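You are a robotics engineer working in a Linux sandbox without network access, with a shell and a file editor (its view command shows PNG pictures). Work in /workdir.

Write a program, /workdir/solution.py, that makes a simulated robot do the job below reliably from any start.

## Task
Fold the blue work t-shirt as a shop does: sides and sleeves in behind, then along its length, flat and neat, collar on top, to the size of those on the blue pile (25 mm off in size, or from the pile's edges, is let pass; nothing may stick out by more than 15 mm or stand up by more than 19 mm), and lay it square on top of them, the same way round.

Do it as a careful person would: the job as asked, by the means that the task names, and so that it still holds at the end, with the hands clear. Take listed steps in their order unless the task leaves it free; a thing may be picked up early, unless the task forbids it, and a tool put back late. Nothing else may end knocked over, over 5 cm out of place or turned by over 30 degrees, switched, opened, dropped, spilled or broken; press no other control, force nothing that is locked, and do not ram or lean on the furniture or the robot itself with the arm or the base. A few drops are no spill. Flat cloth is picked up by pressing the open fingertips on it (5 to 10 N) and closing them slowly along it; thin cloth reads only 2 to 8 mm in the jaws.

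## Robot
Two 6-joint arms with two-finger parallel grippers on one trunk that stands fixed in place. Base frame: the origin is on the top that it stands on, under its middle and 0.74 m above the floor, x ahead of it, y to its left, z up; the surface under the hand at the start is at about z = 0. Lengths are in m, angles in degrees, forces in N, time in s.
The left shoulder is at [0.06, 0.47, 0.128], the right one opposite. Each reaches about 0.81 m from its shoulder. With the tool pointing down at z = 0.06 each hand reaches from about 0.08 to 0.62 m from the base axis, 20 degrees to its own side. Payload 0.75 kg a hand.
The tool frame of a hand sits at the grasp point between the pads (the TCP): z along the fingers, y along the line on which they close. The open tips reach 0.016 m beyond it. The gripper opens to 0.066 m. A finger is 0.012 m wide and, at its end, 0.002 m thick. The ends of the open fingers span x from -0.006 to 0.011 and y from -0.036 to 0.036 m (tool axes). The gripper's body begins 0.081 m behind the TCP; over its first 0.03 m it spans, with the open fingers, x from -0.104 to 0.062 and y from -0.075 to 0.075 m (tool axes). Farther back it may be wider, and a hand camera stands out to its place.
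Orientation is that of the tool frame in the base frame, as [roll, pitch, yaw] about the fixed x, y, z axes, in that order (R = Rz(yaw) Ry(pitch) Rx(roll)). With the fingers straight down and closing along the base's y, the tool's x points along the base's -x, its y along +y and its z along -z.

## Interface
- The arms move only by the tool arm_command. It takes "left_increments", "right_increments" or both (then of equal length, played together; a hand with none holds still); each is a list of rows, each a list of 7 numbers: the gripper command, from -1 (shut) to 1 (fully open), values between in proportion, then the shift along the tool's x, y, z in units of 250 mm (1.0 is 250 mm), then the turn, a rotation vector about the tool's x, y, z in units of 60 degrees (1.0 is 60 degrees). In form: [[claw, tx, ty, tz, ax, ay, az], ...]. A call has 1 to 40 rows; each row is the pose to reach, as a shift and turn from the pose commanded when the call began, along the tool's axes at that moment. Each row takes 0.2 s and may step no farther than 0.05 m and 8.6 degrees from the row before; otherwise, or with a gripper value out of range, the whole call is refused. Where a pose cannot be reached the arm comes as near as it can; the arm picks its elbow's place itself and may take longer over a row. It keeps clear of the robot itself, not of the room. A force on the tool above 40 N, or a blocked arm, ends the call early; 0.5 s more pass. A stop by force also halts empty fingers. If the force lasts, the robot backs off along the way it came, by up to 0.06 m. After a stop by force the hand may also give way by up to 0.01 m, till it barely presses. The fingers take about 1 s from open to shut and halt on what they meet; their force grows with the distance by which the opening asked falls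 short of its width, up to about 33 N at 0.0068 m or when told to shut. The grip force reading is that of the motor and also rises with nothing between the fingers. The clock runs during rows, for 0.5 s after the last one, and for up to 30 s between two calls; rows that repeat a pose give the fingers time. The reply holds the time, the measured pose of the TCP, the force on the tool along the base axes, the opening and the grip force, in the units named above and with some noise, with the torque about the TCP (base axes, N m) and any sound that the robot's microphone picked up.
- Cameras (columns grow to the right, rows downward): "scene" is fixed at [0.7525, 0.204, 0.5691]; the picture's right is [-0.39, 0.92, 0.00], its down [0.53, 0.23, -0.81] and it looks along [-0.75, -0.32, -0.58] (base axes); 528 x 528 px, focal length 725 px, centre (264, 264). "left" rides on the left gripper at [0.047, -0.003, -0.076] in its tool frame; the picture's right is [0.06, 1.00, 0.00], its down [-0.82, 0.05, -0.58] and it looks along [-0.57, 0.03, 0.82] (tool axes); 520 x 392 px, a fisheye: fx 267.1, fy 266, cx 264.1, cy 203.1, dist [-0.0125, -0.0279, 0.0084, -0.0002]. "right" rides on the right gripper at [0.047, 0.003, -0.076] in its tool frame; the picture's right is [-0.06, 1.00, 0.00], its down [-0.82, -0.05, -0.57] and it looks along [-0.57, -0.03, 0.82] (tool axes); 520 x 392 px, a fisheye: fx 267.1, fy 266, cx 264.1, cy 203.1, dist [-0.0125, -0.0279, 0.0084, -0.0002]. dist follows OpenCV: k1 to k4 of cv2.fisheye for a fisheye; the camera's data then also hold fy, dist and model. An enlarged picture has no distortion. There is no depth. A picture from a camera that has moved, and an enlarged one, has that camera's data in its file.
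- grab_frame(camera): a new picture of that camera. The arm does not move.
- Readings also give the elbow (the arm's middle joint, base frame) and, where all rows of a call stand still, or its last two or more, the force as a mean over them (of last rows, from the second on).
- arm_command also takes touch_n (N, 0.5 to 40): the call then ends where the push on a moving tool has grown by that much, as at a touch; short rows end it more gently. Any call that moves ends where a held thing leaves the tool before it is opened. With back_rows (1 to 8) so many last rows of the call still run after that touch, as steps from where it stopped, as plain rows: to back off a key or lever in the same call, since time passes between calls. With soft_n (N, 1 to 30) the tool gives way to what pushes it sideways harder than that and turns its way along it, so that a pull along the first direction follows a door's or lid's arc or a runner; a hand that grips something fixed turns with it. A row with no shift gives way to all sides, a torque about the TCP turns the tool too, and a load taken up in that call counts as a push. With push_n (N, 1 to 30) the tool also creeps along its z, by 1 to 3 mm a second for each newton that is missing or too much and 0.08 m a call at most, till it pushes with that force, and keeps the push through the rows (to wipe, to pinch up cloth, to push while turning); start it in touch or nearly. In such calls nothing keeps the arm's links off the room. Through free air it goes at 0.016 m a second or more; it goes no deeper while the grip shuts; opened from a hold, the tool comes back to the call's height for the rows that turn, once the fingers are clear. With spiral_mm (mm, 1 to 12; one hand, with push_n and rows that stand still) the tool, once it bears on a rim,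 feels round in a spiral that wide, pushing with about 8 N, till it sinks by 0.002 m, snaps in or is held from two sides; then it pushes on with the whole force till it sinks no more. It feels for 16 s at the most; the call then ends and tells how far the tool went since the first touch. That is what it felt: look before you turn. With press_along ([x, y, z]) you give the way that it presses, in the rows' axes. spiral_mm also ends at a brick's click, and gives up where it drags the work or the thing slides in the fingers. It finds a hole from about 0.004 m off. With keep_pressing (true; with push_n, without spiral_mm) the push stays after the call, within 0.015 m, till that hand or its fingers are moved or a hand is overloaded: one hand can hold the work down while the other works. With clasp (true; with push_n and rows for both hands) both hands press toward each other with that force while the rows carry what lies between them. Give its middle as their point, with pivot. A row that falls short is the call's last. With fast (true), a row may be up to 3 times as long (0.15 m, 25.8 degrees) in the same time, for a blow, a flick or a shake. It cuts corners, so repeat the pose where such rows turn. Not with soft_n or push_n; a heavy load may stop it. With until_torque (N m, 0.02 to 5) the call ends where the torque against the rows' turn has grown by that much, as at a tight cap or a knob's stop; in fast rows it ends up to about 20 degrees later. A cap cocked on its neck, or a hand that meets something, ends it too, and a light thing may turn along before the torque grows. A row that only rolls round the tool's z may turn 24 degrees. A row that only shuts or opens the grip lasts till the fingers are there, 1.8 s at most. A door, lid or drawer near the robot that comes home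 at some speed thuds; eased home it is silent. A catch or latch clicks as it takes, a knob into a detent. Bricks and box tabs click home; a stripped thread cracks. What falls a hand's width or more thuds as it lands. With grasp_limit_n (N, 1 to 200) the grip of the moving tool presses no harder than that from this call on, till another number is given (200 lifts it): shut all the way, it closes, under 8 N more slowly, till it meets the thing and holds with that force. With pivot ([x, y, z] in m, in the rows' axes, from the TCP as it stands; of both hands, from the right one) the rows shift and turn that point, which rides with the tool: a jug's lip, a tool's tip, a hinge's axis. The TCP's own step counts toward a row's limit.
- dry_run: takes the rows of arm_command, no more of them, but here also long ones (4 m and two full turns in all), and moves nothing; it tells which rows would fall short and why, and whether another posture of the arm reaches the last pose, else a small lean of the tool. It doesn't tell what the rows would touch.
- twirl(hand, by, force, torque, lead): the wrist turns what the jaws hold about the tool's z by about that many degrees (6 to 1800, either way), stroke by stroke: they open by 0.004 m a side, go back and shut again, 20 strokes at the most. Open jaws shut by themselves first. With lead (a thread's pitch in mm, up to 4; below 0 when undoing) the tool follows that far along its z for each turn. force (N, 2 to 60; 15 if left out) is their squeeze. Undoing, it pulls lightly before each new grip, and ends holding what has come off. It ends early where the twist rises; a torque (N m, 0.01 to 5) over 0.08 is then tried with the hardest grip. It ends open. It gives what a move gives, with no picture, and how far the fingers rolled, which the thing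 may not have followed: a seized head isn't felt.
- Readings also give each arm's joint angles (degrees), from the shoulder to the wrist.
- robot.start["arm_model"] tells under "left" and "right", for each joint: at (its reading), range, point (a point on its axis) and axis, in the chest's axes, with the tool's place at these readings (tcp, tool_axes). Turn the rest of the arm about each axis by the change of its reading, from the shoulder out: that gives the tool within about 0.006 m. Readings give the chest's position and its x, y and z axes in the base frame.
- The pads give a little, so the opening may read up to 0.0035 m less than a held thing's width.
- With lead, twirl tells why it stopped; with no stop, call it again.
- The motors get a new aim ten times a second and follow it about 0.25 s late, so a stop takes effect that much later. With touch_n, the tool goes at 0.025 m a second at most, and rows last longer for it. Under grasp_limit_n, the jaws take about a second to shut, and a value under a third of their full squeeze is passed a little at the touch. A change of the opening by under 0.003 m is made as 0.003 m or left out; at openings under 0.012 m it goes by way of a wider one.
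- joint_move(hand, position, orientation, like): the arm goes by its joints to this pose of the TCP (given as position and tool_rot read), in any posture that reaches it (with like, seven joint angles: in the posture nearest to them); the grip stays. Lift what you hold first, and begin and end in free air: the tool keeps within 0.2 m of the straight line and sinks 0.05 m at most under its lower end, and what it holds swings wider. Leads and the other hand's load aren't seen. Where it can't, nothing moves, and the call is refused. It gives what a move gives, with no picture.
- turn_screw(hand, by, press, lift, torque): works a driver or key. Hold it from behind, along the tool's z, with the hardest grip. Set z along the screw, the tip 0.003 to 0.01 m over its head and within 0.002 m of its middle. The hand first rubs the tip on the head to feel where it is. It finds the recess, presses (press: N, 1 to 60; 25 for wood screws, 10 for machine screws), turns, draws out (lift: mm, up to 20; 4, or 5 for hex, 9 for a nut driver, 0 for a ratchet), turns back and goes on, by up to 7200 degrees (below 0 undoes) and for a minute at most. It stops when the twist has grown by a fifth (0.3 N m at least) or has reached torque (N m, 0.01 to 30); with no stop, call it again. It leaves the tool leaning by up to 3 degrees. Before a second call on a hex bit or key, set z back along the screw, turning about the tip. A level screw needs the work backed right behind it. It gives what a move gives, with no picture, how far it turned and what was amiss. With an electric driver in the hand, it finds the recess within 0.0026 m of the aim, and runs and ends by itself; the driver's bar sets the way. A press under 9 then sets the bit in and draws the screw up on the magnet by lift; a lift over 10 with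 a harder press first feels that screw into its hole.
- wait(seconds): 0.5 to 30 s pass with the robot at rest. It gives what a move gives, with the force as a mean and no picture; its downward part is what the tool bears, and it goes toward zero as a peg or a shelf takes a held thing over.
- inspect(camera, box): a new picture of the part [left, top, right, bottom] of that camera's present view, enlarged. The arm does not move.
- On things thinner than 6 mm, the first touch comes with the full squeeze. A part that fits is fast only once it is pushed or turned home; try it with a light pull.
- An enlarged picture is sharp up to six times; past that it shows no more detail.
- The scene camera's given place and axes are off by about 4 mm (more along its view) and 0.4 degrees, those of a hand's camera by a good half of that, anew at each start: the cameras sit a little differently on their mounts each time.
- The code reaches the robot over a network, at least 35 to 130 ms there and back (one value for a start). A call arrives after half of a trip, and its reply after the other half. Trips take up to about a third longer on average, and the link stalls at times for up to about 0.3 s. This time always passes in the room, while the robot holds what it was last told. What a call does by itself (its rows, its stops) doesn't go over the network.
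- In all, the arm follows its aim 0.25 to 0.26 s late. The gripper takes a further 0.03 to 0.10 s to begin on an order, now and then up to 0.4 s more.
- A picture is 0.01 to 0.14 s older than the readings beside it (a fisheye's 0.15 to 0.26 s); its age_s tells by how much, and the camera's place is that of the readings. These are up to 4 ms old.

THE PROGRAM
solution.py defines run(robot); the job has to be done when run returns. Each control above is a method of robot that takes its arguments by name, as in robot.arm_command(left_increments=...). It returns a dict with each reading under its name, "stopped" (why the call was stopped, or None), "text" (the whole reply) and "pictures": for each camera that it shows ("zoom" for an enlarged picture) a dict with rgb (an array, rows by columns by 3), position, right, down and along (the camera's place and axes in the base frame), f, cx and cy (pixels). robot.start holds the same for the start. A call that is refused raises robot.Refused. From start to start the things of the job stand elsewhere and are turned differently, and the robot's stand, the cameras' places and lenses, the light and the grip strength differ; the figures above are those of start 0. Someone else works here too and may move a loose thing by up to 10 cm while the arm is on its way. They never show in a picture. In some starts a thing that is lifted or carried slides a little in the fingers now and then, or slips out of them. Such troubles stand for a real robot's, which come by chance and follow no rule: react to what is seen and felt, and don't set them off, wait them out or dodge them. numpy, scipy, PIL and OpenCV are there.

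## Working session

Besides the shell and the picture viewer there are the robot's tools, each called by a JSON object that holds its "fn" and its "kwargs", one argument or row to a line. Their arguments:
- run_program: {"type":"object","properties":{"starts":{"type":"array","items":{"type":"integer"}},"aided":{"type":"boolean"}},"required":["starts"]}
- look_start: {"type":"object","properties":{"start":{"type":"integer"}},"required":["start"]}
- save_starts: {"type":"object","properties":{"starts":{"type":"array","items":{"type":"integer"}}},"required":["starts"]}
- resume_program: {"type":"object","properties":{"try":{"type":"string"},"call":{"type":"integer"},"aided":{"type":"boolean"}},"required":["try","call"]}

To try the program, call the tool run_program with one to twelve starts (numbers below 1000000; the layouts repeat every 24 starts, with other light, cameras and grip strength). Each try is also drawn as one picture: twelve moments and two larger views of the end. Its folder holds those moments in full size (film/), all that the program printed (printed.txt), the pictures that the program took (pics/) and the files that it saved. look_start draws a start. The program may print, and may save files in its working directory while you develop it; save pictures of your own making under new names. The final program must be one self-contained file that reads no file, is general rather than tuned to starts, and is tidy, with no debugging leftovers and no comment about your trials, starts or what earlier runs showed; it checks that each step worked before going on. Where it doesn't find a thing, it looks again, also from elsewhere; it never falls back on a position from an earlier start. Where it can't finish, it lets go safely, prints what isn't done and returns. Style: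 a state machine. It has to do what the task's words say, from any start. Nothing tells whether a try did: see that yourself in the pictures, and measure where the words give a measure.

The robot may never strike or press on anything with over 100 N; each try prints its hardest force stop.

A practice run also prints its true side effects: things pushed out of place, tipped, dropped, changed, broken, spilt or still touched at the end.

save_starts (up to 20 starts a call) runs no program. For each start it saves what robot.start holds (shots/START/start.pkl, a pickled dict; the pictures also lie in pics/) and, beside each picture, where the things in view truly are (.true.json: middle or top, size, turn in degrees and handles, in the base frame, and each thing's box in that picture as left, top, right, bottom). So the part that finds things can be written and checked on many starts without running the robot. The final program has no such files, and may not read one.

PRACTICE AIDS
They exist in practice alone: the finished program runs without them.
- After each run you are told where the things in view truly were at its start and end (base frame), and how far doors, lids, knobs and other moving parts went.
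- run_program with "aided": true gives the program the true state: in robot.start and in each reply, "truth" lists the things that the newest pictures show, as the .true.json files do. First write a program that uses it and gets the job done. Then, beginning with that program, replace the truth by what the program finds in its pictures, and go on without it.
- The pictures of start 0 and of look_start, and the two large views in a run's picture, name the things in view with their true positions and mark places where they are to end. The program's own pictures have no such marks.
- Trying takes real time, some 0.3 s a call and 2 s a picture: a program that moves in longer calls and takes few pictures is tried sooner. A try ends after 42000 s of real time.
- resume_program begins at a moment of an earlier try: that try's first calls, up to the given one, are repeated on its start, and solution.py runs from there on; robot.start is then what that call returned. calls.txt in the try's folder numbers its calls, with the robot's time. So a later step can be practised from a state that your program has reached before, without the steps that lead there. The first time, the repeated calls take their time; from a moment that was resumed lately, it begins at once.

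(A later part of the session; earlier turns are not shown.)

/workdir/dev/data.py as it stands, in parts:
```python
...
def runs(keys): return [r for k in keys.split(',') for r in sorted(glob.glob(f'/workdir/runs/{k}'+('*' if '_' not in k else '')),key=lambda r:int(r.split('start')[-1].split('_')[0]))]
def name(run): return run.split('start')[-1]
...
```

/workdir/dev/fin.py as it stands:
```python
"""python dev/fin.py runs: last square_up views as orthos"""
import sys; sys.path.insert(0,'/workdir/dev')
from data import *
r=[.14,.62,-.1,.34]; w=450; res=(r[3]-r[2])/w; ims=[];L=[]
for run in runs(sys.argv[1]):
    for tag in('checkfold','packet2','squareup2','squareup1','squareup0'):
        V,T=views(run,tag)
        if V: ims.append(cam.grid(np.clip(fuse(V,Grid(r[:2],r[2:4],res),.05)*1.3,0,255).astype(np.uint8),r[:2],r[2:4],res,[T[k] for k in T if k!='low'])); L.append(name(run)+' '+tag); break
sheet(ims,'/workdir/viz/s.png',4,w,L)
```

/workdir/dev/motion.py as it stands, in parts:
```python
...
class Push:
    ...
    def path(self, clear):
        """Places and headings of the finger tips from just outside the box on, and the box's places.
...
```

```bash
cd /workdir; cat > dev/st.py <<'EOF'
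"""python dev/st.py runs : late states, measures and truth"""
import sys,re; sys.path.insert(0,'/workdir/dev')
from data import *
for run in runs(sys.argv[1]):
    print(name(run),'L%d'%(int(name(run))%24)); out=''
    for l in open(run+'/log.txt'):
        m=re.match(r'## (packet|final) (.*)',l)
        if m: d=eval(m[2]); out='   %-6s %3.0fx%3.0f pleat%3.0f shift %s print %s'%(m[1],*np.array(d['size'])*1e3,d['pleat']*1e3,np.array(d['shift'])*1e3,np.array(d['print_shift'])*1e3)
        m=re.match(r'   REL (packet|final).* (N .*)',l)
        if m: print(out.ljust(66),m[2])
        if re.match(r'## (tuck_in|draw_out|pull_hem)',l): print('  ',l.strip())
EOF
python dev/st.py 065; python dev/fin.py 065
```

```text
876 L12
   ## pull_hem
   packet 373x300 pleat  3 shift [-4.  5.] print [-15.  14.]       N (-167,11) M (11,5) own (-127,-84) (-126,48) (-88,-3) (-83,-14) quad (177,-112) (173,129) (-150,165) (-140,-142) top 0.075
   final  373x301 pleat  3 shift [-4.  6.] print [-16.  16.]       N (-167,10) M (11,6) own (-127,-84) (-126,48) (-83,-5) (-80,-15) quad (178,-112) (171,131) (-152,165) (-140,-141) top 0.071
877 L13
   ## pull_hem
   packet 371x315 pleat  6 shift [-7. -5.] print [-11.   2.]       N (-166,-3) M (9,0) own (-128,-74) (-131,42) (-94,25) (-81,-12) quad (172,-138) (164,137) (-157,152) (-128,-166) top 0.07
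   ## tuck_in
   final  372x302 pleat  9 shift [-7. -9.] print [-11.  -1.]       N (-166,-3) M (9,-1) own (-127,-68) (-130,39) (-94,24) (-82,-12) quad (173,-138) (161,138) (-158,142) (-131,-162) top 0.072
878 L14
   ## pull_hem
   packet 363x302 pleat  4 shift [ 0. -9.] print [2. 4.]           N (-156,-11) M (11,-13) own (-136,-108) (-161,61) (-61,-10) (-87,-29) quad (173,-130) (154,131) (-154,122) (-126,-170) top 0.072
   packet 365x303 pleat  6 shift [ 0. -5.] print [4. 8.]           N (-157,0) M (11,-10) own (-137,-108) (-161,69) (-61,-10) (-86,-20) quad (171,-129) (154,131) (-153,133) (-128,-157) top 0.075
   ## tuck_in
   final  365x300 pleat  6 shift [ 2. -2.] print [ 4. 14.]         N (-160,-4) M (9,-12) own (-139,-110) (-162,63) (-63,-10) (-87,-23) quad (171,-130) (153,132) (-155,126) (-130,-159) top 0.071
879 L15
   packet 370x288 pleat  3 shift [-5.  7.] print [-9. 15.]         N (-164,32) M (9,6) own (-133,-65) (-132,36) (-79,-2) (-79,-8) quad (164,-129) (178,125) (-149,161) (-157,-121) top 0.072
   packet 372x288 pleat  9 shift [-8.  3.] print [-12.   9.]       N (-168,22) M (8,3) own (-134,-68) (-132,32) (-79,-4) (-79,-9) quad (164,-129) (176,125) (-152,155) (-164,-123) top 0.076
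   final  372x288 pleat 10 shift [-9.  3.] print [-13.  10.]       N (-168,22) M (8,4) own (-134,-68) (-132,32) (-81,-1) (-77,-10) quad (165,-128) (178,124) (-153,156) (-157,-128) top 0.071
880 L16
   ## pull_hem
   packet 370x307 pleat -0 shift [ 0. -6.] print [-5. 11.]         N (-164,7) M (15,2) own (-119,-60) (-128,46) (-79,43) (-86,-28) quad (177,-128) (173,141) (-161,141) (-133,-152) top 0.068
   packet 371x312 pleat -0 shift [ 0. -1.] print [-6. 14.]         N (-164,14) M (14,3) own (-119,-59) (-128,49) (-79,44) (-85,-26) quad (177,-128) (174,141) (-155,150) (-134,-149) top 0.069
   ## tuck_in
   final  372x287 pleat  3 shift [-0.  0.] print [-7. 13.]         N (-164,11) M (14,3) own (-118,-55) (-127,43) (-78,41) (-83,-26) quad (178,-127) (172,142) (-161,141) (-135,-140) top 0.073
881 L17
   packet 374x316 pleat 11 shift [  7. -11.] print [  8. -10.]     N (-149,16) M (20,-7) own (-115,-135) (-134,47) (-63,20) (-52,-38) quad (181,-125) (164,130) (-141,127) (-95,-166) top 0.074
   ## draw_out
   packet 378x326 pleat 21 shift [ 5. -4.] print [ 1. -2.]         N (-151,31) M (19,-4) own (-116,-135) (-134,49) (-62,22) (-53,-37) quad (159,-146) (165,130) (-170,112) (-95,-166) top 0.081
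   ## tuck_in
   final  382x294 pleat 25 shift [5. 0.] print [ 1. -1.]           N (-152,28) M (19,-3) own (-111,-106) (-136,47) (-62,22) (-53,-37) quad (160,-145) (166,130) (-175,103) (-100,-141) top 0.079
882 L18
   packet 367x305 pleat  1 shift [-3. -4.] print [-7.  3.]         N (-165,-4) M (11,-2) own (-130,-68) (-132,17) (-73,-14) (-83,15) quad (178,-128) (165,137) (-151,137) (-133,-159) top 0.073
   ## tuck_in
   final  367x294 pleat  5 shift [-3. -3.] print [-8.  2.]         N (-166,-5) M (10,-3) own (-131,-65) (-131,15) (-73,-15) (-83,13) quad (178,-128) (165,136) (-152,135) (-138,-146) top 0.072
883 L19
   ## pull_hem
   ## pull_hem
   packet 371x277 pleat  4 shift [-13.   1.] print [-17.   8.]     N (-159,10) M (9,1) own (-135,-69) (-127,29) (-86,24) (-70,20) quad (161,-138) (164,132) (-165,133) (-160,-127) top 0.078
   final  372x278 pleat  7 shift [-13.   1.] print [-17.   8.]     N (-160,10) M (9,1) own (-135,-69) (-127,28) (-85,24) (-69,20) quad (160,-137) (165,131) (-165,132) (-160,-126) top 0.073
884 L20
   ## pull_hem
   packet 373x300 pleat  1 shift [-13.  -6.] print [-17.  15.]     N (-172,9) M (7,0) own (-133,-88) (-132,20) (-97,13) (-83,35) quad (173,116) (-161,145) (-151,-146) (171,-127) top 0.074
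   packet 371x298 pleat  1 shift [-12.  -1.] print [-16.  17.]     N (-172,15) M (7,0) own (-133,-87) (-132,23) (-97,15) (-82,36) quad (173,116) (-158,151) (-152,-137) (170,-126) top 0.074
   final  370x298 pleat  4 shift [-13.  -1.] print [-17.  18.]     N (-172,15) M (7,0) own (-133,-87) (-132,23) (-97,15) (-82,36) quad (171,117) (-158,150) (-152,-137) (171,-127) top 0.071
885 L21
   packet 372x294 pleat  4 shift [0. 1.] print [-7.  3.]           N (-165,5) M (16,0) own (-118,-62) (-122,49) (-69,8) (-82,-21) quad (174,-135) (174,126) (-149,150) (-146,-138) top 0.071
   final  371x294 pleat  7 shift [0. 1.] print [-8.  3.]           N (-166,5) M (17,0) own (-118,-62) (-122,49) (-70,8) (-82,-20) quad (174,-135) (174,129) (-150,150) (-146,-138) top 0.069
886 L22
   packet 372x289 pleat -3 shift [ 0. -3.] print [-5.  8.]         N (-164,0) M (15,0) own (-132,-67) (-130,24) (-61,-22) (-72,-21) quad (166,-133) (159,142) (-166,135) (-137,-143) top 0.073
   final  376x289 pleat  2 shift [ 0. -4.] print [-4.  9.]         N (-165,1) M (15,0) own (-133,-67) (-130,24) (-61,-22) (-72,-20) quad (166,-133) (159,141) (-165,135) (-138,-142) top 0.072
887 L23
   packet 373x294 pleat  5 shift [ 0. -1.] print [-2.  3.]         N (-162,5) M (12,0) own (-131,-72) (-143,50) (-80,3) (-58,39) quad (178,-123) (160,116) (-158,139) (-142,-139) top 0.076
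   final  370x295 pleat  9 shift [ 0. -1.] print [-2.  2.]         N (-163,5) M (11,0) own (-131,-72) (-143,51) (-81,3) (-57,41) quad (177,-123) (161,118) (-158,140) (-142,-139) top 0.072
```

View /workdir/viz/s.png

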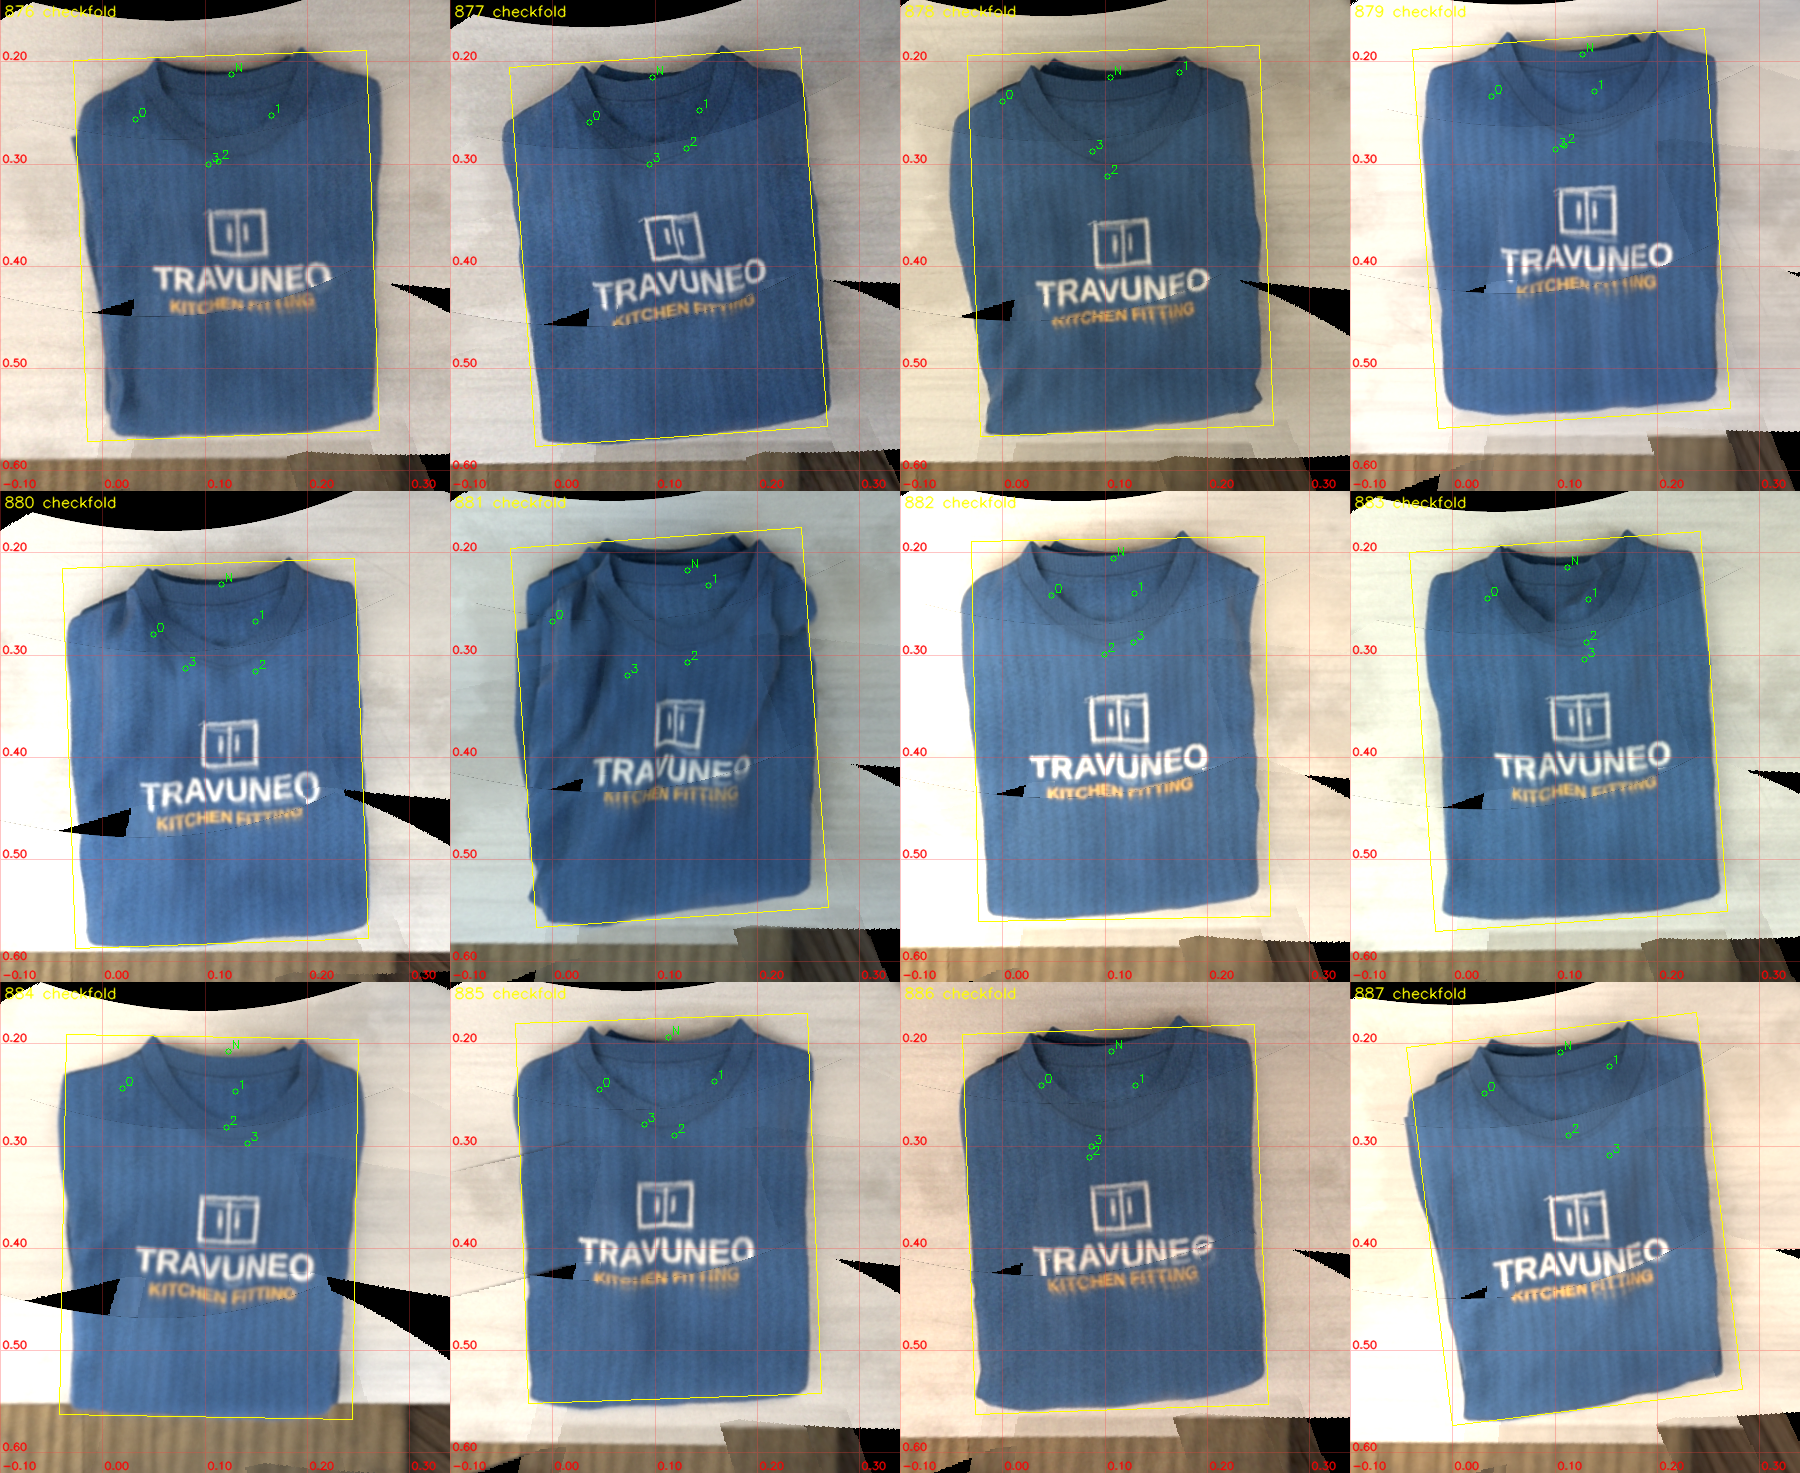

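```bash
cd /workdir && wc -l dev/core.py dev/find.py dev/motion.py dev/job.py && ls
```

```text
  374 dev/core.py
  345 dev/find.py
  314 dev/motion.py
  547 dev/job.py
 1580 total
dev
pics
runs
shots
solution.py
start0
viz
```

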